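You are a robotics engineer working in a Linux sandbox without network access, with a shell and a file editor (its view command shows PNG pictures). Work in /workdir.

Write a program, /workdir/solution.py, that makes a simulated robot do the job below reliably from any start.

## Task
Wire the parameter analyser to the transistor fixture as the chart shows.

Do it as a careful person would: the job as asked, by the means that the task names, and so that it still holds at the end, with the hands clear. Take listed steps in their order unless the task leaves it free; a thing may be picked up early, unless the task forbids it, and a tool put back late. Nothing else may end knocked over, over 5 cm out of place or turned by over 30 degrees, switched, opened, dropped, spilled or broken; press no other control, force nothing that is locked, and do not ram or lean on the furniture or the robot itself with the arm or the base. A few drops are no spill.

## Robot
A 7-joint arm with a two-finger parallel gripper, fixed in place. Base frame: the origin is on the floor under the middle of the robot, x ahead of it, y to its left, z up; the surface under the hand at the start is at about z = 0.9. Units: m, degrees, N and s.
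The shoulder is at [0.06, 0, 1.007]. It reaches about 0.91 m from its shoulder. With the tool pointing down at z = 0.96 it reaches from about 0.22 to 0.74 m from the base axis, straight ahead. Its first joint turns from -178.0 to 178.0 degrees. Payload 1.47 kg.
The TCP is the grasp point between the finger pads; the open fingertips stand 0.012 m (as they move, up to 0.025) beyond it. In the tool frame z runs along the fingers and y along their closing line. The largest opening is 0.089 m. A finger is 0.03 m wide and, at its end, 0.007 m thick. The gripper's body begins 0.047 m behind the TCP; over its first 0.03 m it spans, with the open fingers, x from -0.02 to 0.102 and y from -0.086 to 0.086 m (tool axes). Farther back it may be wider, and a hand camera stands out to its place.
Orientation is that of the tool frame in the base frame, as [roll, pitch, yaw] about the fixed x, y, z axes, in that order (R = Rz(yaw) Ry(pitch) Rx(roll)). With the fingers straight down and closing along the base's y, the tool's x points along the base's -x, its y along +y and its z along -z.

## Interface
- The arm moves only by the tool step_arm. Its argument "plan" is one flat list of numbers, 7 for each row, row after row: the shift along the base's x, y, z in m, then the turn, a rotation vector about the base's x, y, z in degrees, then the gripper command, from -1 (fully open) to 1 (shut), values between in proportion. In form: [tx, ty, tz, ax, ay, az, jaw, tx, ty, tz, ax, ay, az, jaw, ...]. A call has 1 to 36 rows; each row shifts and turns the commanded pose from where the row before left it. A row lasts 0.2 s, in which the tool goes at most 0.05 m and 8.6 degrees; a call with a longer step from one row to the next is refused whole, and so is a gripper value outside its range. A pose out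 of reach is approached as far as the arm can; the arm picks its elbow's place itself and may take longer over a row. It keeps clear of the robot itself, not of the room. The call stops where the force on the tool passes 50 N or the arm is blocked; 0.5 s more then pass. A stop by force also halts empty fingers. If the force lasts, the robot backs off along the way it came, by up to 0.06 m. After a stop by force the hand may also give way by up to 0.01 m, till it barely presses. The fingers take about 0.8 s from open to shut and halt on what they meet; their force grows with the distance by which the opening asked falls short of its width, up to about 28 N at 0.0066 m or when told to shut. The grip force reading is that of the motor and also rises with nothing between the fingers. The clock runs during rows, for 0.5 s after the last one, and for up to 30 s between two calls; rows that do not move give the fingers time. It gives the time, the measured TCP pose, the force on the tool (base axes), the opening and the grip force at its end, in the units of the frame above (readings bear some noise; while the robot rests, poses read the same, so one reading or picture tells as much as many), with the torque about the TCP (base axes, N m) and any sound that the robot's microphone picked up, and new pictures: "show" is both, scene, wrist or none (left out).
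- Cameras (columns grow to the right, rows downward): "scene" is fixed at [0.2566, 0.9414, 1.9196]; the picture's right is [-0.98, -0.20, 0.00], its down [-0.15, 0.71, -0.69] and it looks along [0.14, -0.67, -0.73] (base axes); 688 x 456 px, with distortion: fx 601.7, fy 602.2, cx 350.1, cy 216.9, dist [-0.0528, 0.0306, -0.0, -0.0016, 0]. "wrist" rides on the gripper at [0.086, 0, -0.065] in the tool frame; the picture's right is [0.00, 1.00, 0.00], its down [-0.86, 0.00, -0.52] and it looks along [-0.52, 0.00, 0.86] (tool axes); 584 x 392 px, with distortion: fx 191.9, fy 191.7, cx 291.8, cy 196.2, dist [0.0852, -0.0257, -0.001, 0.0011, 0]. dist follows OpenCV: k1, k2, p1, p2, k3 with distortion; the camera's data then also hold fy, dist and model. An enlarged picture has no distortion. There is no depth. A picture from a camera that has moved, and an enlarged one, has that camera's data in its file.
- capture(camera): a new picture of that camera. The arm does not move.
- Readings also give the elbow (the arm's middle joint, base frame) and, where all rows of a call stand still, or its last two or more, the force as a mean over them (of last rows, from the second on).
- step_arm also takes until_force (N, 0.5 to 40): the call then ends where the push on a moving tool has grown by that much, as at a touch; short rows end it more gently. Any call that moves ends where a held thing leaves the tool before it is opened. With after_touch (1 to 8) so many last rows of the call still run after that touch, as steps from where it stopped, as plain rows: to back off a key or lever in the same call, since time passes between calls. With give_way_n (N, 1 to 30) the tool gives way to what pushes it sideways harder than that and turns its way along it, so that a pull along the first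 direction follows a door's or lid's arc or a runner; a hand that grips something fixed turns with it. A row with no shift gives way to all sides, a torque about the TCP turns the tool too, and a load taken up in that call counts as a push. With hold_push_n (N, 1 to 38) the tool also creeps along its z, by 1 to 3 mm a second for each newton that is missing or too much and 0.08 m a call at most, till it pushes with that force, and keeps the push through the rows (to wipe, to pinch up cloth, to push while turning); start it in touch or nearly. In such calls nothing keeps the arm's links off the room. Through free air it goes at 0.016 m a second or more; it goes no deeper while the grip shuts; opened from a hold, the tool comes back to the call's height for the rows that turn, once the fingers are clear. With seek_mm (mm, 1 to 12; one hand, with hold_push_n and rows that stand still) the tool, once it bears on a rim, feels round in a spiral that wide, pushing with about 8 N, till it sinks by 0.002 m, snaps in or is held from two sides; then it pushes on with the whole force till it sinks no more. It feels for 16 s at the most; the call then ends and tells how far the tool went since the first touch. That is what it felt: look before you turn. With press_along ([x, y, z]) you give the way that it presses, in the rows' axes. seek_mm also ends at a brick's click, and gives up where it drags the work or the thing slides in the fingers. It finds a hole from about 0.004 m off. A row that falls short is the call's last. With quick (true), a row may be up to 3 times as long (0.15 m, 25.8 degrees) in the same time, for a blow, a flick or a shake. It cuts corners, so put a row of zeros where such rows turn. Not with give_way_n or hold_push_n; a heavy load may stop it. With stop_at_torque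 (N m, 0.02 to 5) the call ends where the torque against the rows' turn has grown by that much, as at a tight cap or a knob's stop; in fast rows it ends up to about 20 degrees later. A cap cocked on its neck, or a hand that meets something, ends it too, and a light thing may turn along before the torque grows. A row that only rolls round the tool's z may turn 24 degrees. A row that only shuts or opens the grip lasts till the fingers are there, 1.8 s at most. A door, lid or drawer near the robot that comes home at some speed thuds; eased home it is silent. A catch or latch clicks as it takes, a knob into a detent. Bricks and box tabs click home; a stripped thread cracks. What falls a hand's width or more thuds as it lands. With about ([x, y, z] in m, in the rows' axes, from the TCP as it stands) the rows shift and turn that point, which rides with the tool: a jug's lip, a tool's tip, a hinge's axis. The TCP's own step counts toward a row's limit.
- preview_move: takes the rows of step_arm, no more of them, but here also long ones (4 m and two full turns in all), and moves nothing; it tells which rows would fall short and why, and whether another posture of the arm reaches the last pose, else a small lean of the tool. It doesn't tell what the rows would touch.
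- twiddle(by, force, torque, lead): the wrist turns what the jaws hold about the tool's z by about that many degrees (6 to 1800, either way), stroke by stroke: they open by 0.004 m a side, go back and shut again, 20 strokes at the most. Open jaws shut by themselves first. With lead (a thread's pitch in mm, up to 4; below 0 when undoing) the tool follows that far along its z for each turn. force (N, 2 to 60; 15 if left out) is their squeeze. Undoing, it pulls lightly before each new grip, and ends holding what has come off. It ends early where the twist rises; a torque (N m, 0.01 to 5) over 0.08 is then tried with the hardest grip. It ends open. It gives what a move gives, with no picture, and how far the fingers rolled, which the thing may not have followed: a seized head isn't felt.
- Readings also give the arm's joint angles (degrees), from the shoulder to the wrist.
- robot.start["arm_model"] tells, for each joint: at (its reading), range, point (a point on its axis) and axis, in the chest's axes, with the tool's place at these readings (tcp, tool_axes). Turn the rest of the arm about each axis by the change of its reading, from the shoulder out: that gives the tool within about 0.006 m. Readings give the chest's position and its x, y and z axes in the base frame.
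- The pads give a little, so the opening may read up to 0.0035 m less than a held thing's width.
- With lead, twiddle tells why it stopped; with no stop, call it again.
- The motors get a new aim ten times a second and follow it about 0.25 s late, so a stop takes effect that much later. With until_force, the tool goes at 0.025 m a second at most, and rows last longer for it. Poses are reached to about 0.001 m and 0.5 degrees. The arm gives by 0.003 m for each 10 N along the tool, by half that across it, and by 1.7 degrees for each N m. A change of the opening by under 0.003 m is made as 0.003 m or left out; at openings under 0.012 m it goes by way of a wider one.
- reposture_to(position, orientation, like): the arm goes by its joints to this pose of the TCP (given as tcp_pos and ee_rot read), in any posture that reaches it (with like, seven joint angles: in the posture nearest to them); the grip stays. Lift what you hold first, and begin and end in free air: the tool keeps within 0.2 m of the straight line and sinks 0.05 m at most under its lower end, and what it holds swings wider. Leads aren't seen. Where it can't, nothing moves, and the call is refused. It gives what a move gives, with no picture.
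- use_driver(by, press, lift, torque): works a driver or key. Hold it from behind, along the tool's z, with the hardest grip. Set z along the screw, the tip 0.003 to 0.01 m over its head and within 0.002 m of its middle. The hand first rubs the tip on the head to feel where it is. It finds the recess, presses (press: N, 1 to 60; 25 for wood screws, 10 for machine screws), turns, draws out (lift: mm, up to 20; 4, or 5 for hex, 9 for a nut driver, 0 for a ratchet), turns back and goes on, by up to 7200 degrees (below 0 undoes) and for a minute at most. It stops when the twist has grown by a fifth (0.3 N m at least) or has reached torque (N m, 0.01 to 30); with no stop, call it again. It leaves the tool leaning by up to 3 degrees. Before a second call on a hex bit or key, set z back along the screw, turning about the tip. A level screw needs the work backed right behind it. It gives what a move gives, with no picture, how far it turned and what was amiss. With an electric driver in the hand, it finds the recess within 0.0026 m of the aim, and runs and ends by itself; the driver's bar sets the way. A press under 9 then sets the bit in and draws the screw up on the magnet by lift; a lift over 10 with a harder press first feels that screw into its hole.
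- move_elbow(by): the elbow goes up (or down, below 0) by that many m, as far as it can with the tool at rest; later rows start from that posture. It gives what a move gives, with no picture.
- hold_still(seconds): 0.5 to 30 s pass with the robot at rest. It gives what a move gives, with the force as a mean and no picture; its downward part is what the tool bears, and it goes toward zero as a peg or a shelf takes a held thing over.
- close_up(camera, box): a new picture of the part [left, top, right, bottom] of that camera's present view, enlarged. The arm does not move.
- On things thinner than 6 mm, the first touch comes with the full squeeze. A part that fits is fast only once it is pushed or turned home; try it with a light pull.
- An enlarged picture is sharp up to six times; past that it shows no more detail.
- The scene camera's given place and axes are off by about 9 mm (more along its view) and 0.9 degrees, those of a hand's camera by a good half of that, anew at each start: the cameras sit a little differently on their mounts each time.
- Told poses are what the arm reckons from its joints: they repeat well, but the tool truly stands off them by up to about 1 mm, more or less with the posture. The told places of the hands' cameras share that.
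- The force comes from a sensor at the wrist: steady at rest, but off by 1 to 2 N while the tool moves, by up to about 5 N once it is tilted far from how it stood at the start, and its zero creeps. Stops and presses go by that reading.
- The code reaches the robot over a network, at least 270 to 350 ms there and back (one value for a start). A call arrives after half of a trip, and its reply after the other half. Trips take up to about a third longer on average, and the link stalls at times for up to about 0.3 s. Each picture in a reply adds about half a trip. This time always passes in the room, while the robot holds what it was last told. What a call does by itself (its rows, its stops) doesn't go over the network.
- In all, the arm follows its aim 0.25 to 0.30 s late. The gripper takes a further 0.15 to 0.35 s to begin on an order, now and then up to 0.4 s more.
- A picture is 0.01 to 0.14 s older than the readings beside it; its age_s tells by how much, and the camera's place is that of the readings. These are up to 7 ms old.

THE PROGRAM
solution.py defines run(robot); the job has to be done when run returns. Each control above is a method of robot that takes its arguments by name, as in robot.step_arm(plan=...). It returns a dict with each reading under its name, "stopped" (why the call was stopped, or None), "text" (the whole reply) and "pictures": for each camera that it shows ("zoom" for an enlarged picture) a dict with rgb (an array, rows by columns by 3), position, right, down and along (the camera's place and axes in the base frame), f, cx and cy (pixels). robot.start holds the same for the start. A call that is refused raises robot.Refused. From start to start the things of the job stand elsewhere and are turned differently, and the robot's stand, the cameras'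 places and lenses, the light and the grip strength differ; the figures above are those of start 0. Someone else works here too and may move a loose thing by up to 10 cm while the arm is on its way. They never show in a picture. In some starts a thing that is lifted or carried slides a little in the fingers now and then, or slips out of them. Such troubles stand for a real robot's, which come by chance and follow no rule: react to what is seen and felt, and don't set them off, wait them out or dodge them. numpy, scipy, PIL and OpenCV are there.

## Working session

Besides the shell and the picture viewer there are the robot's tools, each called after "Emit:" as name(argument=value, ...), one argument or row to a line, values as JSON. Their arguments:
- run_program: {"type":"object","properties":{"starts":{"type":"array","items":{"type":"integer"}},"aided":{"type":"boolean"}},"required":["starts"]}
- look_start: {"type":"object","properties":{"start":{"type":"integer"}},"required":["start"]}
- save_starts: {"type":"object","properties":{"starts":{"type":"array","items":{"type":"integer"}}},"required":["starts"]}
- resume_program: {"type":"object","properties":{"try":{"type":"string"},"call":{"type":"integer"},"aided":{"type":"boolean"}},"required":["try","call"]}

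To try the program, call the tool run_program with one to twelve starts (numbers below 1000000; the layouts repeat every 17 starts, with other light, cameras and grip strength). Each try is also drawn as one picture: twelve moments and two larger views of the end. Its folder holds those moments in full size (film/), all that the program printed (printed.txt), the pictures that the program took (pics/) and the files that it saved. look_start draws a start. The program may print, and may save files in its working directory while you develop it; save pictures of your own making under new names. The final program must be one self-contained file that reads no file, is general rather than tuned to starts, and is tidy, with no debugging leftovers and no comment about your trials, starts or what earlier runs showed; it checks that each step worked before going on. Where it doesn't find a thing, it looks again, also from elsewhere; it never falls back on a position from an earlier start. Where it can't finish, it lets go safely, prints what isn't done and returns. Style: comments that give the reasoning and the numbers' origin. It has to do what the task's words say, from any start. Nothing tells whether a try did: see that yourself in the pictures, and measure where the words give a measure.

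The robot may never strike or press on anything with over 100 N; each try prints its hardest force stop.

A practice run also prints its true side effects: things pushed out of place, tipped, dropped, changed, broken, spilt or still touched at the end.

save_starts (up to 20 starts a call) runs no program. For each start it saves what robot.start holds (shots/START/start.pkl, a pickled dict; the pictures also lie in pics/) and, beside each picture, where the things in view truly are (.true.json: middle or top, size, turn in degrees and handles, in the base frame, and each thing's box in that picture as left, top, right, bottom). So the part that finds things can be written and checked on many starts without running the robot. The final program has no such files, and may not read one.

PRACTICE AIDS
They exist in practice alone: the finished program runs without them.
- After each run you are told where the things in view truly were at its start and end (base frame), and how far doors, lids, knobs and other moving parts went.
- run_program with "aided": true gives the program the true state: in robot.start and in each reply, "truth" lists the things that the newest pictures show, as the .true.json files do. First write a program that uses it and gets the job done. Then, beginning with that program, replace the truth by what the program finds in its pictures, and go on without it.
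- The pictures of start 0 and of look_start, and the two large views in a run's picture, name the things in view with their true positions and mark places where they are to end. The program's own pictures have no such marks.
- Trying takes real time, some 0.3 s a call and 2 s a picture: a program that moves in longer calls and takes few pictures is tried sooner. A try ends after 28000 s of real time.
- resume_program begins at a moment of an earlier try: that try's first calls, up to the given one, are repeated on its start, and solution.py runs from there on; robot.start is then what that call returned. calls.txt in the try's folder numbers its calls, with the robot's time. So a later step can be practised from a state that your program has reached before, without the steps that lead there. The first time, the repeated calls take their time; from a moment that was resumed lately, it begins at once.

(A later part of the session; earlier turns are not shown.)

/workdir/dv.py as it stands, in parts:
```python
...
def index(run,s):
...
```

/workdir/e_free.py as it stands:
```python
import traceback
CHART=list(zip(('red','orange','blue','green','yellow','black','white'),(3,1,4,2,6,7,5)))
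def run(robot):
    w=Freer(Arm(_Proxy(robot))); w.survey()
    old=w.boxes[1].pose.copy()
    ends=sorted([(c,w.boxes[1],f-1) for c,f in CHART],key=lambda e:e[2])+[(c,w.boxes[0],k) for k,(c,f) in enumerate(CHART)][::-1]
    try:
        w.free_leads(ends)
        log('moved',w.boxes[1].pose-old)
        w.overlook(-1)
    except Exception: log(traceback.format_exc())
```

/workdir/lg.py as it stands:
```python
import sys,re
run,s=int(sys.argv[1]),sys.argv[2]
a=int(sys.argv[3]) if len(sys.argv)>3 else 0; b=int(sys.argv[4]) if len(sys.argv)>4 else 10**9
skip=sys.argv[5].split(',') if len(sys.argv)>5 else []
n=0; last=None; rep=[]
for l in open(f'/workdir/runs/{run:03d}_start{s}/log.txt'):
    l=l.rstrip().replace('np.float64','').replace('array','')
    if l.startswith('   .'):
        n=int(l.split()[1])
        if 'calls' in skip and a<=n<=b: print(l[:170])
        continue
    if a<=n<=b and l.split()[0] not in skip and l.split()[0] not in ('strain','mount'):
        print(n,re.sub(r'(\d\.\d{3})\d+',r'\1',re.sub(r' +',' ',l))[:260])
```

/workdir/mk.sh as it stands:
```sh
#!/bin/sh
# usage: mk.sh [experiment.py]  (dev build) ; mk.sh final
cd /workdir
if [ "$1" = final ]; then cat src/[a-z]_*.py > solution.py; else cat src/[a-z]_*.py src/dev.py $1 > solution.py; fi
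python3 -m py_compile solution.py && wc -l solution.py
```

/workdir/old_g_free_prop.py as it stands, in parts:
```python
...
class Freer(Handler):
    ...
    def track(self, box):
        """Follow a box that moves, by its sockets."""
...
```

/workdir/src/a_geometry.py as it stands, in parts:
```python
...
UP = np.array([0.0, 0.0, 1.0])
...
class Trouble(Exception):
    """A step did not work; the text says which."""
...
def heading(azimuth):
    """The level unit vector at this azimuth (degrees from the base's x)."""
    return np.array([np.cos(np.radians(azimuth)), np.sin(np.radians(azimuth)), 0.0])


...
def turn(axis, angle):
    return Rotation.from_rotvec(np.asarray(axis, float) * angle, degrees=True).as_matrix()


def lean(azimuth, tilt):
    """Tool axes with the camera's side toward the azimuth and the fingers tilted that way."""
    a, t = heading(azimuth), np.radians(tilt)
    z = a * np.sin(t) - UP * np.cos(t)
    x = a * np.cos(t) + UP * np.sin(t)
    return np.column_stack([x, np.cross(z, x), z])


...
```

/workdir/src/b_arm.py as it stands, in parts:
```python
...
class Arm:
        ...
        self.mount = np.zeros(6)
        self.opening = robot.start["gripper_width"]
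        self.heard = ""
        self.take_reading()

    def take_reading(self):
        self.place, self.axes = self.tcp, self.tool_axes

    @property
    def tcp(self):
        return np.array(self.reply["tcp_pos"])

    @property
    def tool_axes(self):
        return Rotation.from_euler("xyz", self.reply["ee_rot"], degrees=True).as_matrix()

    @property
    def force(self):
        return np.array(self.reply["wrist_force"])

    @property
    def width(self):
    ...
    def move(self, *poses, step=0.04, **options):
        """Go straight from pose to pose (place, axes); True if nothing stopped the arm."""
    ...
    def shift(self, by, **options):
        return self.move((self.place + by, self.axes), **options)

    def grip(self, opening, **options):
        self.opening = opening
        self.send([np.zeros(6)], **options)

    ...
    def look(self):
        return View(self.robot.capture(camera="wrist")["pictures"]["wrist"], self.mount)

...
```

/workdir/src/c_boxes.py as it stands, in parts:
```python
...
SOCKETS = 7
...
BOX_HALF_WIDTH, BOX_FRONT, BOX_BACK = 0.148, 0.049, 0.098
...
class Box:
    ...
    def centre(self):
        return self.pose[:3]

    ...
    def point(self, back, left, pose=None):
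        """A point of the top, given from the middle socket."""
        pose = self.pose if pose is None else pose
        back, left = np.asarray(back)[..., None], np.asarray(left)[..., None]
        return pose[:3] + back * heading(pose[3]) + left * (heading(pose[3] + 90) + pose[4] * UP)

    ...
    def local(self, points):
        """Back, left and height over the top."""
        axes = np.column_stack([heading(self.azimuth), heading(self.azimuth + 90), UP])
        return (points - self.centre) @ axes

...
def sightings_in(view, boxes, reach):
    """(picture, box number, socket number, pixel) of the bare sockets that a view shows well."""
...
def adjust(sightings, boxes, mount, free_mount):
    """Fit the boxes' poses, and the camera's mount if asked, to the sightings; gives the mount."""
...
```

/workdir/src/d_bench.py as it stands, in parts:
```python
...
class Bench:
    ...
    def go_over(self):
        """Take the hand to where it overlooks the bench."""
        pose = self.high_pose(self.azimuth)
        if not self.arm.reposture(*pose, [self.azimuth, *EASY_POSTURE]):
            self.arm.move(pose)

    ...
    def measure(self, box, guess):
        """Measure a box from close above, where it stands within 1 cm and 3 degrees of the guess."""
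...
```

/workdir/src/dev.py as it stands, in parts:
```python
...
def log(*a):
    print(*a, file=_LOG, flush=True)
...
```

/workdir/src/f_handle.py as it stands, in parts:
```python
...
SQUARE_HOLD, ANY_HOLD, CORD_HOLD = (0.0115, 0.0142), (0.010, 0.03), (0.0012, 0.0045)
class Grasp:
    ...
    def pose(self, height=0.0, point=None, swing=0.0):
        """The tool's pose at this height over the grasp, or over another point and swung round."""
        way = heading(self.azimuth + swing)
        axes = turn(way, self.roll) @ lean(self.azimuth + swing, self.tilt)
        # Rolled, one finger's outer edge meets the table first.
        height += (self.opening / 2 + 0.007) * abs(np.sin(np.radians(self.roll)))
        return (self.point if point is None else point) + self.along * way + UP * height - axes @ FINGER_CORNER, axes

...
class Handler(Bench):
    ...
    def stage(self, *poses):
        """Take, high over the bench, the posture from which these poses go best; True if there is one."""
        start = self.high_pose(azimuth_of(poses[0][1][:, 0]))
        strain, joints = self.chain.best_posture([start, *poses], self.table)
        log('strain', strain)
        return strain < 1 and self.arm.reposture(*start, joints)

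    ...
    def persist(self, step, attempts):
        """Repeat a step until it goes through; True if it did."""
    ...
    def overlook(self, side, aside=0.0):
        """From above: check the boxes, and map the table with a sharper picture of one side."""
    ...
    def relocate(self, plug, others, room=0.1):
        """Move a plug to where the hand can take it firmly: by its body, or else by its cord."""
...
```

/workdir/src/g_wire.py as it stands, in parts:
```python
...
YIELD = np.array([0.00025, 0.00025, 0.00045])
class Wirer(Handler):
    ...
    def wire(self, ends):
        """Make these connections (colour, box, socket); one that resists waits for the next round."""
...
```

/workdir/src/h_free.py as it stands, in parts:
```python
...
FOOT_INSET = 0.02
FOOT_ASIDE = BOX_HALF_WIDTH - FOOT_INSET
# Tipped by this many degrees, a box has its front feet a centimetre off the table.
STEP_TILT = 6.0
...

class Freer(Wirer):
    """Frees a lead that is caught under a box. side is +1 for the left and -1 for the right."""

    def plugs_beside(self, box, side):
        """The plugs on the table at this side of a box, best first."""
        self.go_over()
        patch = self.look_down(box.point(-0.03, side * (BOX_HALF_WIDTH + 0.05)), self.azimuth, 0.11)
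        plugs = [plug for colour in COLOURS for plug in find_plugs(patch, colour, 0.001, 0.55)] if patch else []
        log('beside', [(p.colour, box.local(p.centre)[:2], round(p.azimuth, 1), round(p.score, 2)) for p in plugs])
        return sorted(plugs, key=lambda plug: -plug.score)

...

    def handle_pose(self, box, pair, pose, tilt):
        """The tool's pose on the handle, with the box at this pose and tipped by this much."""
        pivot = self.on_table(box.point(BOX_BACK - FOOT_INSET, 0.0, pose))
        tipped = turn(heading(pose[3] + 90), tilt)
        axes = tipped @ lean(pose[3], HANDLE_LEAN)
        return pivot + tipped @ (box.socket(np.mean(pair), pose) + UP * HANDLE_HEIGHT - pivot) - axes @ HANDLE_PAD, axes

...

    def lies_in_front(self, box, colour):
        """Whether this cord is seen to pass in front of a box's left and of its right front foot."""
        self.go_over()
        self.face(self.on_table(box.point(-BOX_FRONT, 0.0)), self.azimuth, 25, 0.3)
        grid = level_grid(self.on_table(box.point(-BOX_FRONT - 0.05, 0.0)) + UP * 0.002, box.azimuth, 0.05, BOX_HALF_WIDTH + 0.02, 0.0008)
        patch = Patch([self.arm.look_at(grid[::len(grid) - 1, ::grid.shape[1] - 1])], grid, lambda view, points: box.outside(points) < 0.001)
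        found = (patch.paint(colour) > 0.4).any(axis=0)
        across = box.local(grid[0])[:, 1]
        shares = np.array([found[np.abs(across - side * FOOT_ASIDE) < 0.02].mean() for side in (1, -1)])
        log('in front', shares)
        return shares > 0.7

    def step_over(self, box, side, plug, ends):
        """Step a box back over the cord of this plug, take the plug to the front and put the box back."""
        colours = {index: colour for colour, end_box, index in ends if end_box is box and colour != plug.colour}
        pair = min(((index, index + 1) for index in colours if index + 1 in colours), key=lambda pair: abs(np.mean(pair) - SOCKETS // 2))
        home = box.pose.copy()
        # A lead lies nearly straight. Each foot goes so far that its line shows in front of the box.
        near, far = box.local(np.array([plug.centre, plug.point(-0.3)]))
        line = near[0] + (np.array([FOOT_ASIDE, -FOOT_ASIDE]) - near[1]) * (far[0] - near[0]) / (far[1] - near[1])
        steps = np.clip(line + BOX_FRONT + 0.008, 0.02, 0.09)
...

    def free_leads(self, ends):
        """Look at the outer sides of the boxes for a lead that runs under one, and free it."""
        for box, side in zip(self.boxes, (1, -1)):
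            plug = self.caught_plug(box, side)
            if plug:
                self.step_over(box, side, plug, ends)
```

View /workdir/v/a.png

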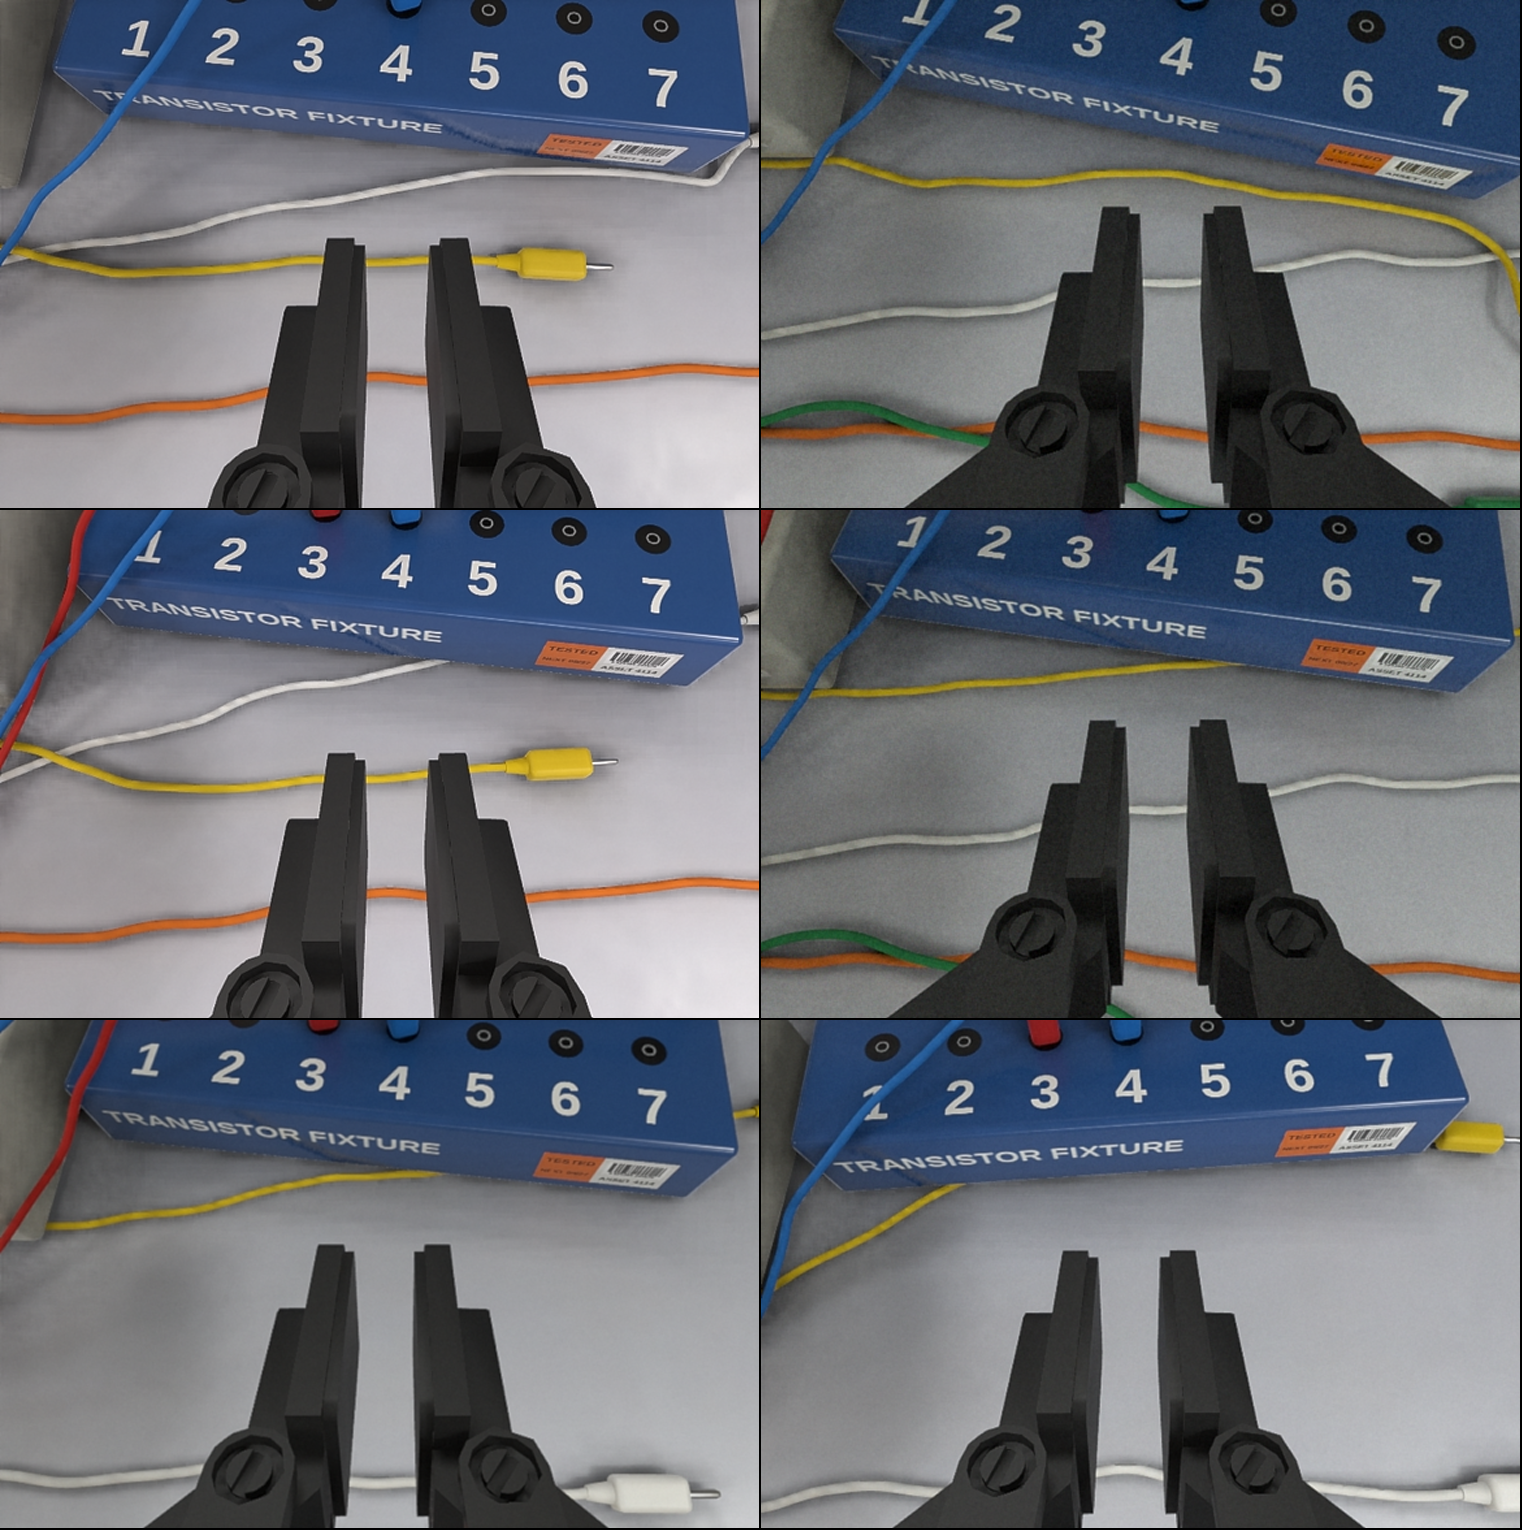

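```bash
cd /workdir && cp src/h_free.py old_h_free_two.py
python3 - <<'E'
p='/workdir/src/h_free.py'; t=open(p).read()
a=t.index('# Tipped by this many'); b=t.index('class Freer')
t=t[:a]+'''WHEELBASE = BOX_BACK - FOOT_INSET
# With its sockets raised this far, a box has its front feet 9 mm off the table.
STEP_LIFT = 0.0065
# The handle is a plug in the middle socket, held high on its body at this place between the pads.
HANDLE_HEIGHT, HANDLE_PAD = 0.023, np.array([0.0, 0.0, 0.012])
# Lift alone would take about what a seated plug holds, 14 N. So the pads face nearly fore and aft,
# and by turning ahead of the box they add a tipping moment.
HANDLE_SWING, HANDLE_LEAN = 60, 30
MOST_LIFT, MOST_MOMENT = 11.0, 0.35
# A box of 34 N slides under 20 N; more than this means that it has met something.
MOST_DRAG = 30


'''+t[b:]
a=t.index('    def handle_pose'); b=t.index('    def lies_in_front')
t=t[:a]+'''    def track(self, box, shift):
        """Measure a box from the hand that holds it, after that has moved by this much."""
        box.pose[:3] += shift
        sightings = [sighting for sighting in sightings_in(self.arm.look(), self.boxes, 0.007) if self.boxes[sighting[1]] is box]
        if len(sightings) > 1:
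            adjust(sightings, self.boxes, self.arm.mount, False)
        return len(sightings)

    def slide(self, box, side, goal, lift):
        """Slide a box to a goal pose by the plug in its middle socket, with the sockets lifted by this much."""
        arm, level = self.arm, box.centre[2]
        back, left = heading(box.azimuth), heading(box.azimuth + 90)
        square = lean(box.azimuth + side * HANDLE_SWING, HANDLE_LEAN)
        across_pads = side * heading(box.azimuth + side * HANDLE_SWING)
        handle = box.centre + UP * HANDLE_HEIGHT

        def hand(point, tilt=0.0, lead=0.0):
            axes = turn(left, tilt) @ turn(across_pads, lead) @ square
            return point - axes @ HANDLE_PAD, axes

        def held():
            return arm.tcp + arm.tool_axes @ HANDLE_PAD

        approach = [hand(handle - square[:, 2] * 0.06 + UP * 0.07), hand(handle - square[:, 2] * 0.06)]
        if not self.stage(*approach, hand(handle), hand(goal[:3] + UP * HANDLE_HEIGHT, 6 * (lift > 0), 10 * (lift > 0))):
            raise Trouble(f"the {box.name} is out of reach")
        arm.opening = 0.032
        if not (arm.move(*approach) and arm.move(hand(handle), step=0.005, until_force=6)):
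            raise Trouble(f"the way to the {box.name} is blocked")
        zero, zero_moment, arm.heard = arm.force, arm.moment, ""
        arm.grip(0.0)
        aim, lead, last = handle.copy(), 0.0, held()
        log('handle', arm.width, (arm.force - zero).round(1))
        try:
            if not ANY_HOLD[0] < arm.width < ANY_HOLD[1]:
                raise Trouble(f"the plug in the {box.name} was not gripped")
            for _ in range(45):
                n = self.track(box, held() - last)
                last, load, risen = held(), zero - arm.force, box.centre[2] - level
                moment = (zero_moment - arm.moment - np.cross(arm.tool_axes @ HANDLE_PAD, load)) @ across_pads
                # Tipping alone takes the sockets back, by their height over the wheelbase.
                missing = (goal[:3] - box.centre) @ back + risen * box.height / WHEELBASE
                log('go', n, 'miss', round(missing * 1000, 1), 'risen', round(risen * 1000, 1), 'hand', round((last - handle)[2] * 1000, 1), 'yaw', round(box.azimuth - goal[3], 1), 'sl', round(box.pose[4], 3),
                    'load', load.round(1), 'M', round(moment, 2), 'lead', lead, 'w', arm.width, arm.heard)
                if "pop" in arm.heard or np.linalg.norm(load) > MOST_DRAG:
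                    raise Trouble("the plug came out" if "pop" in arm.heard else f"the {box.name} is stuck")
                if abs(missing) < 0.003:
                    return
                if lift:
                    lead = min(lead + 3, 21) if moment < MOST_MOMENT else lead
                    aim += UP * np.clip(min(lift + 0.001 - risen, YIELD[2] * (MOST_LIFT - load[2])), -0.001, 0.002)
                if risen < 0.75 * lift:
                    # The rear feet's friction helps to tip the box, so lean on them.
                    aim += back * np.clip(YIELD[0] * (14 - load @ back), -0.001, 0.002)
                else:
                    step = np.clip(missing, -0.008, 0.006)
                    # On its rear feet the box steers like a trailer that is pushed by its drawbar.
                    steer = -1.5 * WHEELBASE * np.radians(goal[3] - box.azimuth) / max(missing, 0.015) if lift else 0.0
                    aim += step * (heading(box.azimuth) + heading(box.azimuth + 90) * np.clip(steer, -0.7, 0.7))
                arm.move(hand(aim, np.degrees(max(risen, 0) / WHEELBASE), lead), step=0.003)
            raise Trouble(f"the {box.name} did not get there")
        finally:
            # However far the box has come, set it down there and take the strain out of the arm.
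            risen = box.centre[2] - level
            box.pose[:3] -= (UP + back * box.height / WHEELBASE) * risen
            arm.move(hand(held() - (UP + back) * risen), step=0.002)
            for _ in range(3):
                log('ease', (arm.force - zero).round(1), arm.heard)
                if np.linalg.norm(arm.force - zero) > 4:
                    arm.shift((arm.force - zero) * YIELD)
            arm.grip(0.032)
            arm.move((arm.place - square[:, 2] * 0.06, square), (arm.place - square[:, 2] * 0.06 + UP * 0.08, square))
            self.go_over()
            self.measure(box, box.pose)

'''+t[b:]
a=t.index('    def step_over'); b=t.index('    def free_leads')
t=t[:a]+'''    def step_over(self, box, side, plug, handle):
        """Step a box back over the cord of this plug, take the plug to the front and put the box back."""
        home = box.pose.copy()
        # A lead lies nearly straight. Each foot goes so far that its line shows in front of the box.
        near, far = box.local(np.array([plug.centre, plug.point(-0.3)]))
        line = near[0] + (np.array([FOOT_ASIDE, -FOOT_ASIDE]) - near[1]) * (far[0] - near[0]) / (far[1] - near[1])
        steps = np.clip(line + BOX_FRONT + 0.008, 0.02, 0.09)

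        def move_box(steps, lift):
            goal = home + np.r_[heading(home[3]) * steps.mean(), np.degrees((steps[1] - steps[0]) / (2 * FOOT_ASIDE)), 0]
            log('===== slide', steps, lift)
            self.wire([handle])
            self.slide(box, side, goal, lift)

        def step():
            move_box(steps, STEP_LIFT)
            hidden = ~self.lies_in_front(box, plug.colour)
            steps[hidden] += 0.012
            if hidden.any():
                raise Trouble(f"the {plug.colour} cord is still under the {box.name}")

        def take_to_front():
            self.overlook(side)
            plugs = self.plugs_beside(box, side)
            for own in [other for other in plugs if other.colour == plug.colour][:1]:
                self.relocate(own, [other for other in plugs if other is not own], 0.08 + steps.max())

        freed = self.persist(step, 3)
        if freed:
            self.persist(take_to_front, 3)
        self.persist(lambda: move_box(np.zeros(2), 0), 3)
        return freed

'''+t[b:]
t=t.replace("self.step_over(box, side, plug, ends)","self.step_over(box, side, plug, next(end for end in ends if end[1:] == (box, SOCKETS // 2)))")
open(p,'w').write(t)
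p='/workdir/src/b_arm.py'; t=open(p).read()
t=t.replace('''    @property
    def width(self):''','''    @property
    def moment(self):
        return np.array(self.reply["moment"])

    @property
    def width(self):''')
open(p,'w').write(t)
E
./mk.sh e_free.py; python3 - <<'E'
import pickle; s=pickle.load(open('/workdir/shots/0/start.pkl','rb')); print([k for k in s])
E
```

```text
1400 solution.py
['stopped', 'text', 't', 'tcp_pos', 'ee_rot', 'wrist_force', 'moment', 'gripper_width', 'grip_force', 'joint angles', 'elbow', 'chest position', 'chest axes', 'pictures', 'arm_model']
```

Emit:
run_program(
  starts=[0,10,11,14],
)

```text
start 0: the program ran to its end; ended at 483 s after 419 calls; force stops 0; side effects: none; picture: runs/029_start0/film.png
truly, at the start (base frame, m): red lead middle [0.335, -0.083, 0.902]; red plug middle [0.328, 0.249, 0.906], turned 1.0 degrees; red plug middle [0.341, -0.415, 0.906], turned -179.0 degrees; orange lead middle [0.477, -0.117, 0.902]; orange plug middle [0.453, 0.214, 0.906], turned 4.0 degrees; orange plug middle [0.498, -0.448, 0.906], turned -176.0 degrees; blue lead middle [0.288, -0.068, 0.902]; blue plug middle [0.29, 0.265, 0.906], turned -1.0 degrees; blue plug middle [0.283, -0.399, 0.906], turned 179.0 degrees; green lead middle [0.396, 0.073, 0.903]; green plug middle [0.355, 0.392, 0.906], turned -11.0 degrees; green plug middle [0.422, -0.252, 0.906], turned -174.0 degrees; yellow lead middle [0.56, 0.053, 0.903]; yellow plug middle [0.582, 0.384, 0.906], turned -3.0 degrees; yellow plug middle [0.546, -0.276, 0.906], turned -178.0 degrees; black lead middle [0.384, -0.002, 0.902]
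truly, at the end (base frame, m): red lead middle [0.335, -0.083, 0.902]; red plug middle [0.328, 0.249, 0.906], turned 1.0 degrees; red plug middle [0.341, -0.415, 0.906], turned -179.0 degrees; orange lead middle [0.477, -0.117, 0.902]; orange plug middle [0.453, 0.214, 0.906], turned 4.0 degrees; orange plug middle [0.498, -0.448, 0.906], turned -176.0 degrees; blue lead middle [0.505, -0.02, 0.93]; blue plug middle [0.305, 0.237, 0.907], turned 33.0 degrees; blue plug middle [0.663, -0.228, 0.968], turned 128.0 degrees; green lead middle [0.396, 0.073, 0.903]; green plug middle [0.355, 0.392, 0.906], turned -11.0 degrees; green plug middle [0.422, -0.252, 0.906], turned -174.0 degrees; yellow lead middle [0.56, 0.053, 0.903]; yellow plug middle [0.582, 0.384, 0.906], turned -3.0 degrees; yellow plug middle [0.546, -0.277, 0.906], turned -177.0 degrees; black lead middle [0.384, -0.002, 0.902]

start 10: the program ran to its end; ended at 571 s after 469 calls; force stops 0; side effects: none; picture: runs/029_start10/film.png
truly, at the start (base frame, m): red lead middle [0.317, 0.044, 0.903]; red plug middle [0.28, 0.374, 0.906], turned 6.0 degrees; red plug middle [0.351, -0.286, 0.906], turned -176.0 degrees; orange lead middle [0.435, -0.097, 0.902]; orange plug middle [0.441, 0.234, 0.906], turned -1.0 degrees; orange plug middle [0.425, -0.429, 0.906], turned 179.0 degrees; blue lead middle [0.331, -0.005, 0.902]; blue plug middle [0.342, 0.315, 0.906], turned 4.0 degrees; blue plug middle [0.307, -0.322, 0.906], turned -172.0 degrees; green lead middle [0.408, 0.008, 0.903]; green plug middle [0.406, 0.339, 0.906], turned 2.0 degrees; green plug middle [0.373, -0.322, 0.907], turned 168.0 degrees; yellow lead middle [0.597, -0.082, 0.902]; yellow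 plug middle [0.541, 0.245, 0.906], turned 10.0 degrees; yellow plug middle [0.656, -0.409, 0.907], turned -170.0 degrees; black lead middle [0.384, -0.097, 0.902]
truly, at the end (base frame, m): red lead middle [0.366, 0.052, 0.904]; red plug middle [0.287, 0.36, 0.906], turned 32.0 degrees; red plug middle [0.35, -0.274, 0.906], turned 178.0 degrees; orange lead middle [0.435, -0.097, 0.902]; orange plug middle [0.441, 0.234, 0.906], turned -1.0 degrees; orange plug middle [0.425, -0.429, 0.906], turned 179.0 degrees; blue lead middle [0.51, -0.007, 0.929]; blue plug middle [0.354, 0.273, 0.906], turned 14.0 degrees; blue plug middle [0.66, -0.216, 0.968], turned 127.0 degrees; green lead middle [0.408, 0.008, 0.903]; green plug middle [0.406, 0.339, 0.906], turned 2.0 degrees; green plug middle [0.373, -0.322, 0.907], turned 168.0 degrees; yellow lead middle [0.588, -0.082, 0.902]; yellow plug middle [0.541, 0.245, 0.906], turned 10.0 degrees; yellow plug middle [0.644, -0.406, 0.909], turned -163.0 degrees; black lead middle [0.384, -0.097, 0.902]

start 11: the program ran to its end; ended at 446 s after 342 calls; force stops 0; side effects: none; picture: runs/029_start11/film.png
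truly, at the start (base frame, m): red lead middle [0.374, 0.103, 0.902]; red plug middle [0.386, 0.435, 0.906], turned -2.0 degrees; red plug middle [0.362, -0.229, 0.906], turned 178.0 degrees; orange lead middle [0.499, -0.032, 0.902]; orange plug middle [0.494, 0.298, 0.906], turned -7.0 degrees; orange plug middle [0.503, -0.363, 0.906], turned -179.0 degrees; blue lead middle [0.332, 0.026, 0.902]; blue plug middle [0.329, 0.358, 0.906], turned 0.0 degrees; blue plug middle [0.332, -0.306, 0.906], turned -180.0 degrees; green lead middle [0.489, 0.058, 0.904]; green plug middle [0.477, 0.387, 0.906], turned -1.0 degrees; green plug middle [0.477, -0.269, 0.906], turned 180.0 degrees; yellow lead middle [0.631, -0.056, 0.902]; yellow plug middle [0.597, 0.274, 0.906], turned 6.0 degrees; yellow plug middle [0.668, -0.386, 0.906], turned -174.0 degrees; black lead middle [0.481, 0.111, 0.904]
truly, at the end (base frame, m): red lead middle [0.38, 0.102, 0.902]; red plug middle [0.386, 0.434, 0.906], turned 5.0 degrees; red plug middle [0.362, -0.229, 0.906], turned 178.0 degrees; orange lead middle [0.499, -0.032, 0.902]; orange plug middle [0.494, 0.298, 0.906], turned -7.0 degrees; orange plug middle [0.503, -0.363, 0.906], turned -179.0 degrees; blue lead middle [0.551, 0.026, 0.937]; blue plug middle [0.376, 0.296, 0.907], turned 41.0 degrees; blue plug middle [0.686, -0.198, 0.971], turned 140.0 degrees; green lead middle [0.489, 0.059, 0.904]; green plug middle [0.477, 0.387, 0.906], turned -1.0 degrees; green plug middle [0.477, -0.269, 0.906], turned 180.0 degrees; yellow lead middle [0.616, -0.052, 0.902]; yellow plug middle [0.597, 0.274, 0.906], turned 6.0 degrees; yellow plug middle [0.666, -0.372, 0.906], turned -166.0 degrees; black lead middle [0.481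, 0.111, 0.904]

start 14: the program ran to its end; ended at 701 s after 561 calls; force stops 0; side effects: none; picture: runs/029_start14/film.png
truly, at the start (base frame, m): red lead middle [0.38, 0.038, 0.902]; red plug middle [0.385, 0.371, 0.906], turned -1.0 degrees; red plug middle [0.376, -0.293, 0.906], turned 179.0 degrees; orange lead middle [0.501, -0.05, 0.902]; orange plug middle [0.517, 0.281, 0.906], turned -4.0 degrees; orange plug middle [0.483, -0.382, 0.906], turned 177.0 degrees; blue lead middle [0.347, -0.003, 0.902]; blue plug middle [0.346, 0.329, 0.906], turned 0.0 degrees; blue plug middle [0.344, -0.335, 0.906], turned 180.0 degrees; green lead middle [0.487, 0.116, 0.902]; green plug middle [0.521, 0.446, 0.906], turned -4.0 degrees; green plug middle [0.453, -0.214, 0.906], turned 174.0 degrees; yellow lead middle [0.65, -0.013, 0.902]; yellow plug middle [0.596, 0.314, 0.906], turned 10.0 degrees; yellow plug middle [0.706, -0.341, 0.908], turned -171.0 degrees; black lead middle [0.464, 0.043, 0.902]
truly, at the end (base frame, m): red lead middle [0.382, 0.038, 0.902]; red plug middle [0.385, 0.37, 0.906], turned 5.0 degrees; red plug middle [0.376, -0.293, 0.906], turned 179.0 degrees; orange lead middle [0.501, -0.05, 0.902]; orange plug middle [0.517, 0.281, 0.906], turned -4.0 degrees; orange plug middle [0.483, -0.382, 0.906], turned 177.0 degrees; blue lead middle [0.552, 0.036, 0.924]; blue plug middle [0.37, 0.294, 0.907], turned 44.0 degrees; blue plug middle [0.677, -0.161, 0.968], turned 129.0 degrees; green lead middle [0.487, 0.116, 0.902]; green plug middle [0.521, 0.446, 0.906], turned -4.0 degrees; green plug middle [0.453, -0.214, 0.906], turned 174.0 degrees; yellow lead middle [0.623, -0.009, 0.903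]; yellow plug middle [0.596, 0.314, 0.906], turned 10.0 degrees; yellow plug middle [0.644, -0.334, 0.906], turned -178.0 degrees; black lead middle [0.464, 0.043, 0.902]
```

```bash
cd /workdir && python3 lg.py 29 10 45 999 rough,others,close,landed,tip,boxes,hover | cut -c1-150 | head -90
```

```text
50 push seated touch 0.998 0.2:3.4(1,0.1) 1.1:5.8(3,0.2) 3.7:4.3(1,0.2) 4.7:7.4(2,0.4) 5.5:9.1(2,0.4) 6.0:12.4(2,0.4) 7.8:13.3(2,0.4) 9.3:14.6(0,0.2) 
58 handle 0.013 [-1. -0.1 0.4]
59 go 3 miss 57.9 risen -0.9 hand -0.3 yaw -8.8 sl -0.012 load [ 1. 0.1 -0.4] M -0.05 lead 0.0 w 0.013
61 go 2 miss 57.7 risen -1.4 hand 0.3 yaw -8.9 sl -0.011 load [ 3. -0.3 2.5] M 0.16 lead 3.0 w 0.013
63 go 2 miss 57.2 risen -2.2 hand 0.4 yaw -8.6 sl -0.011 load [ 7.3 -1.4 5.1] M 0.66 lead 6.0 w 0.013
65 go 2 miss 57.7 risen -1.9 hand 0.4 yaw -8.6 sl -0.011 load [ 9.7 -1.5 6.6] M 0.61 lead 6.0 w 0.013
67 go 2 miss 57.6 risen -1.8 hand 0.6 yaw -8.6 sl -0.011 load [10.9 -2.6 7.1] M 0.56 lead 6.0 w 0.013
69 go 2 miss 57.6 risen -1.0 hand 1.2 yaw -8.6 sl -0.011 load [10.2 -1.7 9.1] M 0.43 lead 6.0 w 0.013
71 go 2 miss 57.8 risen -0.3 hand 2.0 yaw -8.5 sl -0.011 load [13. -2.8 8.3] M 0.42 lead 6.0 w 0.013
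73 go 2 miss 57.9 risen 0.4 hand 2.4 yaw -8.6 sl -0.011 load [10.4 -1.4 10.8] M 0.39 lead 6.0 w 0.013
75 go 2 miss 57.8 risen 1.0 hand 3.0 yaw -8.6 sl -0.011 load [13.5 -3. 8.2] M 0.36 lead 6.0 w 0.013
77 go 2 miss 57.9 risen 2.2 hand 3.8 yaw -8.7 sl -0.011 load [11.2 -2.5 9.4] M 0.36 lead 6.0 w 0.013
79 go 3 miss 57.6 risen 2.3 hand 4.5 yaw -8.6 sl -0.019 load [ 9.8 -1.6 9.9] M 0.36 lead 6.0 w 0.013
81 go 3 miss 57.5 risen 3.1 hand 5.1 yaw -8.6 sl -0.02 load [11.1 -2.2 9.3] M 0.27 lead 6.0 w 0.013
83 go 3 miss 57.4 risen 5.5 hand 7.5 yaw -8.7 sl -0.018 load [ 7.3 -1.1 9.7] M 0.65 lead 9.0 w 0.013
85 go 3 miss 57.3 risen 10.0 hand 11.2 yaw -9.0 sl -0.009 load [16.2 -5.1 2.4] M 0.42 lead 9.0 w 0.013
87 go 3 miss 56.9 risen 15.8 hand 16.0 yaw -9.3 sl -0.003 load [19.1 -8.4 -3.7] M 0.37 lead 9.0 w 0.013
89 go 3 miss 52.3 risen 19.3 hand 18.5 yaw -8.2 sl 0.0 load [17.3 -7. -7.5] M 0.57 lead 9.0 w 0.013
91 go 3 miss 48.1 risen 20.7 hand 19.1 yaw -7.5 sl 0.001 load [19.7 -6.1 -9.2] M 0.61 lead 9.0 w 0.014
93 go 3 miss 43.3 risen 20.7 hand 18.6 yaw -6.6 sl 0.002 load [ 20.7 -5.1 -10.4] M 0.58 lead 9.0 w 0.014
95 go 3 miss 37.6 risen 20.6 hand 18.3 yaw -5.7 sl 0.001 load [19.8 -4. -9.4] M 0.52 lead 9.0 w 0.014
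97 go 3 miss 32.8 risen 20.6 hand 17.6 yaw -5.0 sl 0.0 load [ 20.7 -4. -11. ] M 0.48 lead 9.0 w 0.014
99 go 3 miss 26.2 risen 20.8 hand 17.2 yaw -4.7 sl 0.002 load [ 20.3 -2.9 -10.8] M 0.55 lead 9.0 w 0.014
101 go 3 miss 20.4 risen 20.7 hand 17.0 yaw -4.1 sl 0.002 load [ 21.1 -2.7 -12.9] M 0.45 lead 9.0 w 0.014
103 go 3 miss 13.5 risen 20.6 hand 16.4 yaw -3.4 sl 0.001 load [ 20.9 -2.4 -11.5] M 0.55 lead 9.0 w 0.014
105 go 3 miss 7.8 risen 20.8 hand 16.2 yaw -2.7 sl 0.002 load [ 21.8 -3.3 -12.4] M 0.68 lead 9.0 w 0.014
107 go 3 miss 1.2 risen 20.6 hand 15.7 yaw -1.9 sl 0.001 load [ 20.9 -2.1 -11.8] M 0.58 lead 9.0 w 0.014
108 ease [-0.6 -4.4 0.8]
109 ease [ 0.5 -3.3 0.5]
109 ease [ 0.5 -3.3 0.5]
114 measured fixture [ 0.673 -0.218 0.956 9.973 -0.002] 0.939
117 in front [1. 1.]
125 beside [('yellow', ([-0.049, -0.184]), (-82.4), 0.69), ('yellow', ([-0.047, -0.165]), (93.6), 0.47)]
125 relocate to [ 0.487 -0.369 0.900] swing 0.0 failures 0
130 TROUBLE there is no room to pinch the yellow cord
139 beside [('yellow', ([-0.049, -0.183]), (-80.9), 0.72)]
139 relocate to [ 0.487 -0.372 0.900] swing 0.0 failures 1
144 TROUBLE there is no room to pinch the yellow cord
153 beside [('yellow', ([-0.049, -0.184]), (-82.4), 0.68), ('yellow', ([-0.047, -0.165]), (92.1), 0.44)]
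153 relocate to [ 0.487 -0.369 0.900] swing 0.0 failures 2
158 TROUBLE there is no room to pinch the yellow cord
159 ===== slide [0. 0.] 0
163 handle 0.013 [-1.9 -1.6 0.4]
164 go 3 miss -55.0 risen 0.1 hand 0.1 yaw 9.0 sl -0.001 load [ 1.9 1.6 -0.4] M -0.05 lead 0.0 w 0.013
166 go 3 miss -54.4 risen 0.2 hand 0.1 yaw 8.7 sl -0.001 load [-12.1 3.4 0. ] M 0.2 lead 0.0 w 0.013
168 go 3 miss -48.7 risen 0.4 hand 0.3 yaw 7.6 sl -0.002 load [-15.4 1.4 0.7] M 0.21 lead 0.0 w 0.013
170 go 3 miss -41.5 risen -0.1 hand 0.3 yaw 6.6 sl -0.005 load [-14.6 0.8 0.4] M 0.32 lead 0.0 w 0.012
172 go 3 miss -41.5 risen -0.3 hand 0.3 yaw 6.7 sl -0.006 load [-10.5 0.1 0.5] M 0.21 lead 0.0 w 0.012
174 go 3 miss -41.4 risen -0.2 hand 0.3 yaw 6.7 sl -0.007 load [-7.3 -0.7 0.4] M 0.17 lead 0.0 w 0.012
176 go 3 miss -41.9 risen -0.2 hand 0.3 yaw 6.8 sl -0.005 load [-2.9 -1.8 0.4] M 0.09 lead 0.0 w 0.012
178 go 3 miss -42.0 risen -0.2 hand 0.4 yaw 6.8 sl -0.005 load [ 0.5 -3.4 0.5] M 0.07 lead 0.0 w 0.012
180 go 3 miss -42.1 risen -0.4 hand 0.4 yaw 6.9 sl -0.005 load [ 5.1 -4. -1.5] M -0.03 lead 0.0 w 0.012
182 go 3 miss -42.1 risen -0.6 hand 0.4 yaw 6.9 sl -0.007 load [ 8.2 -4.6 -2.1] M -0.09 lead 0.0 w 0.012
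184 go 3 miss -42.1 risen -0.5 hand 0.3 yaw 7.0 sl -0.008 load [ 9.7 -4.2 -2.3] M -0.14 lead 0.0 w 0.012
186 go 3 miss -42.4 risen -0.6 hand 0.4 yaw 7.0 sl -0.008 load [13.3 -5.2 -2.9] M -0.18 lead 0.0 w 0.012
188 go 3 miss -42.3 risen -0.6 hand 0.4 yaw 7.0 sl -0.008 load [13.9 -5.4 -2.9] M -0.21 lead 0.0 w 0.013
190 go 3 miss -42.4 risen -0.6 hand 0.4 yaw 7.0 sl -0.008 load [13.8 -5.4 -3. ] M -0.19 lead 0.0 w 0.013
192 go 3 miss -42.2 risen -0.3 hand 0.4 yaw 7.0 sl -0.008 load [15. -4.8 -3.2] M -0.2 lead 0.0 w 0.013
194 go 3 miss -42.3 risen -0.4 hand 0.4 yaw 7.0 sl -0.008 load [15.2 -4.9 -3.2] M -0.19 lead 0.0 w 0.013
196 go 3 miss -42.3 risen -0.5 hand 0.4 yaw 7.0 sl -0.008 load [14.9 -4.9 -3.2] M -0.22 lead 0.0 w 0.013
198 go 3 miss -42.5 risen -0.7 hand 0.4 yaw 7.0 sl -0.009 load [14.7 -4.8 -3. ] M -0.21 lead 0.0 w 0.013
200 go 3 miss -42.5 risen -0.6 hand 0.4 yaw 7.0 sl -0.008 load [14.8 -4.6 -2.9] M -0.19 lead 0.0 w 0.013
202 go 3 miss -42.5 risen -0.7 hand 0.4 yaw 7.0 sl -0.009 load [14.7 -4.7 -2.9] M -0.19 lead 0.0 w 0.013
204 go 3 miss -42.5 risen -0.6 hand 0.4 yaw 7.0 sl -0.009 load [14.7 -4.8 -2.9] M -0.19 lead 0.0 w 0.013
206 go 3 miss -42.5 risen -0.7 hand 0.4 yaw 7.0 sl -0.01 load [15.3 -4.9 -3.1] M -0.19 lead 0.0 w 0.013
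208 go 3 miss -42.5 risen -0.7 hand 0.4 yaw 7.0 sl -0.009 load [15.1 -4.9 -3.2] M -0.19 lead 0.0 w 0.013
210 go 3 miss -42.5 risen -0.7 hand 0.3 yaw 7.0 sl -0.009 load [15.3 -4.9 -3.1] M -0.18 lead 0.0 w 0.013
212 go 3 miss -42.5 risen -0.6 hand 0.3 yaw 7.0 sl -0.009 load [15.2 -4.9 -2.9] M -0.19 lead 0.0 w 0.013
214 go 3 miss -42.5 risen -0.7 hand 0.3 yaw 7.0 sl -0.01 load [15. -5. -3.2] M -0.21 lead 0.0 w 0.013
216 go 3 miss -42.5 risen -0.6 hand 0.3 yaw 7.0 sl -0.009 load [15.2 -5. -3. ] M -0.2 lead 0.0 w 0.013
218 go 3 miss -42.5 risen -0.7 hand 0.3 yaw 7.0 sl -0.009 load [15. -4.9 -3. ] M -0.18 lead 0.0 w 0.013
220 go 3 miss -42.4 risen -0.5 hand 0.3 yaw 7.0 sl -0.009 load [15. -5. -2.9] M -0.2 lead 0.0 w 0.013
222 go 3 miss -42.5 risen -0.6 hand 0.3 yaw 7.0 sl -0.009 load [14.9 -5. -2.8] M -0.21 lead 0.0 w 0.013
224 go 3 miss -42.5 risen -0.6 hand 0.3 yaw 7.0 sl -0.009 load [15. -5. -2.8] M -0.2 lead 0.0 w 0.013
226 go 3 miss -42.6 risen -0.6 hand 0.3 yaw 7.0 sl -0.009 load [15.1 -4.9 -2.9] M -0.19 lead 0.0 w 0.013
228 go 3 miss -42.5 risen -0.5 hand 0.3 yaw 7.0 sl -0.008 load [14.9 -5. -2.8] M -0.21 lead 0.0 w 0.013
230 go 3 miss -42.6 risen -0.6 hand 0.3 yaw 7.0 sl -0.009 load [15.1 -4.9 -3. ] M -0.17 lead 0.0 w 0.013
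232 go 3 miss -42.6 risen -0.7 hand 0.3 yaw 7.0 sl -0.01 load [14.8 -4.9 -2.9] M -0.2 lead 0.0 w 0.013
234 go 3 miss -42.6 risen -0.6 hand 0.3 yaw 7.0 sl -0.009 load [15. -4.9 -3. ] M -0.17 lead 0.0 w 0.013
236 go 3 miss -42.5 risen -0.5 hand 0.3 yaw 7.0 sl -0.008 load [15. -5. -2.9] M -0.19 lead 0.0 w 0.013
238 go 3 miss -42.6 risen -0.6 hand 0.3 yaw 7.0 sl -0.009 load [14.8 -5. -3. ] M -0.2 lead 0.0 w 0.013
240 go 3 miss -42.5 risen -0.6 hand 0.3 yaw 7.0 sl -0.009 load [14.7 -5. -2.8] M -0.21 lead 0.0 w 0.013
242 go 3 miss -42.5 risen -0.6 hand 0.2 yaw 7.0 sl -0.009 load [14.7 -4.8 -2.8] M -0.2 lead 0.0 w 0.013
244 go 3 miss -42.6 risen -0.6 hand 0.2 yaw 7.0 sl -0.009 load [14.8 -5. -2.7] M -0.2 lead 0.0 w 0.013
246 go 3 miss -42.5 risen -0.5 hand 0.2 yaw 7.0 sl -0.008 load [15.5 -5.2 -3.1] M -0.19 lead 0.0 w 0.013
248 go 3 miss -42.5 risen -0.6 hand 0.2 yaw 7.0 sl -0.009 load [15.2 -5.1 -3.1] M -0.2 lead 0.0 w 0.013
250 go 3 miss -42.5 risen -0.6 hand 0.2 yaw 7.0 sl -0.01 load [15.3 -5.1 -2.8] M -0.19 lead 0.0 w 0.013
252 go 3 miss -42.5 risen -0.6 hand 0.2 yaw 7.0 sl -0.009 load [15.3 -5.2 -2.9] M -0.19 lead 0.0 w 0.013
254 ease [-5.9 2.4 0. ]
255 ease [-3.8 1.2 -0.4]
```

```bash
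cd /workdir && for s in 0 10 11 14; do echo "### $s"; python3 lg.py 29 $s 45 999 rough,others,close,landed,tip,boxes,hover,go,ease,push,take,width,handle,beside | cut -c1-110; done
```

```text
### 0
101 measured fixture [ 0.661 -0.228 0.955 7.868 -0.000] 0.855
104 in front [1. 1.]
112 ===== slide [0. 0.] 0
212 measured fixture [ 0.661 -0.228 0.955 7.861 -0.002] 0.960
212 TROUBLE the fixture did not get there
213 ===== slide [0. 0.] 0
313 measured fixture [ 0.661 -0.228 0.955 7.870 -0.001] 0.952
313 TROUBLE the fixture did not get there
314 ===== slide [0. 0.] 0
414 measured fixture [ 0.661 -0.228 0.956 7.845 -0.002] 0.935
414 TROUBLE the fixture did not get there
415 moved [ 0.037 -0.018 -0.000 7.877 -0.002]
### 10
114 measured fixture [ 0.673 -0.218 0.956 9.973 -0.002] 0.939
117 in front [1. 1.]
125 relocate to [ 0.487 -0.369 0.900] swing 0.0 failures 0
130 TROUBLE there is no room to pinch the yellow cord
139 relocate to [ 0.487 -0.372 0.900] swing 0.0 failures 1
144 TROUBLE there is no room to pinch the yellow cord
153 relocate to [ 0.487 -0.369 0.900] swing 0.0 failures 2
158 TROUBLE there is no room to pinch the yellow cord
159 ===== slide [0. 0.] 0
261 measured fixture [ 0.660 -0.217 0.956 7.729 -0.003] 0.977
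261 TROUBLE the fixture did not get there
262 ===== slide [0. 0.] 0
363 measured fixture [ 0.660 -0.217 0.956 7.685 -0.002] 0.943
363 TROUBLE the fixture did not get there
364 ===== slide [0. 0.] 0
464 measured fixture [ 0.660 -0.217 0.955 7.668 -0.002] 0.939
464 TROUBLE the fixture did not get there
465 moved [ 0.046 -0.021 -0.000 6.495 -0.002]
### 11
106 measured fixture [ 0.704 -0.157 0.955 9.268 -0.000] 0.392
106 TROUBLE the fixture is stuck
107 ===== slide [0.020 0.046] 0.006
209 measured fixture [ 0.717 -0.168 0.955 13.323 -0.000] 0.919
209 TROUBLE the fixture did not get there
210 ===== slide [0.020 0.046] 0.006
310 measured fixture [ 0.736 -0.188 0.955 19.822 -0.000] 0.916
310 TROUBLE the fixture did not get there
311 ===== slide [0. 0.] 0
338 measured fixture [ 0.686 -0.196 0.955 18.737 0.000] 0.945
338 moved [ 0.022 -0.055 -0.000 18.068 0.000]
### 14
117 measured fixture [ 0.712 -0.164 0.958 9.888 -0.000] 0.559
117 TROUBLE the fixture is stuck
118 ===== slide [0.038 0.087] 0.006
162 measured fixture [ 0.727 -0.164 0.956 12.620 -0.000] 0.842
165 in front [0. 1.]
165 TROUBLE the yellow cord is still under the fixture
166 ===== slide [0.050 0.087] 0.006
207 measured fixture [ 0.732 -0.157 0.955 11.951 -0.000] 0.912
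210 in front [1. 1.]
218 relocate to [ 0.522 -0.277 0.900] swing 0.0 failures 0
223 TROUBLE there is no room to pinch the yellow cord
232 relocate to [ 0.522 -0.277 0.900] swing 0.0 failures 1
237 TROUBLE there is no room to pinch the yellow cord
246 relocate to [ 0.522 -0.277 0.900] swing 0.0 failures 2
251 TROUBLE there is no room to pinch the yellow cord
252 ===== slide [0. 0.] 0
353 measured fixture [ 0.676 -0.160 0.955 8.524 -0.002 ] 0.934
353 TROUBLE the fixture did not get there
354 ===== slide [0. 0.] 0
454 measured fixture [ 0.676 -0.160 0.955 8.508 -0.001] 0.939
454 TROUBLE the fixture did not get there
455 ===== slide [0. 0.] 0
556 measured fixture [ 0.676 -0.160 0.955 8.513 -0.001] 0.944
556 TROUBLE the fixture did not get there
557 moved [ 0.011 -0.018 -0.000 9.239 -0.002]
```

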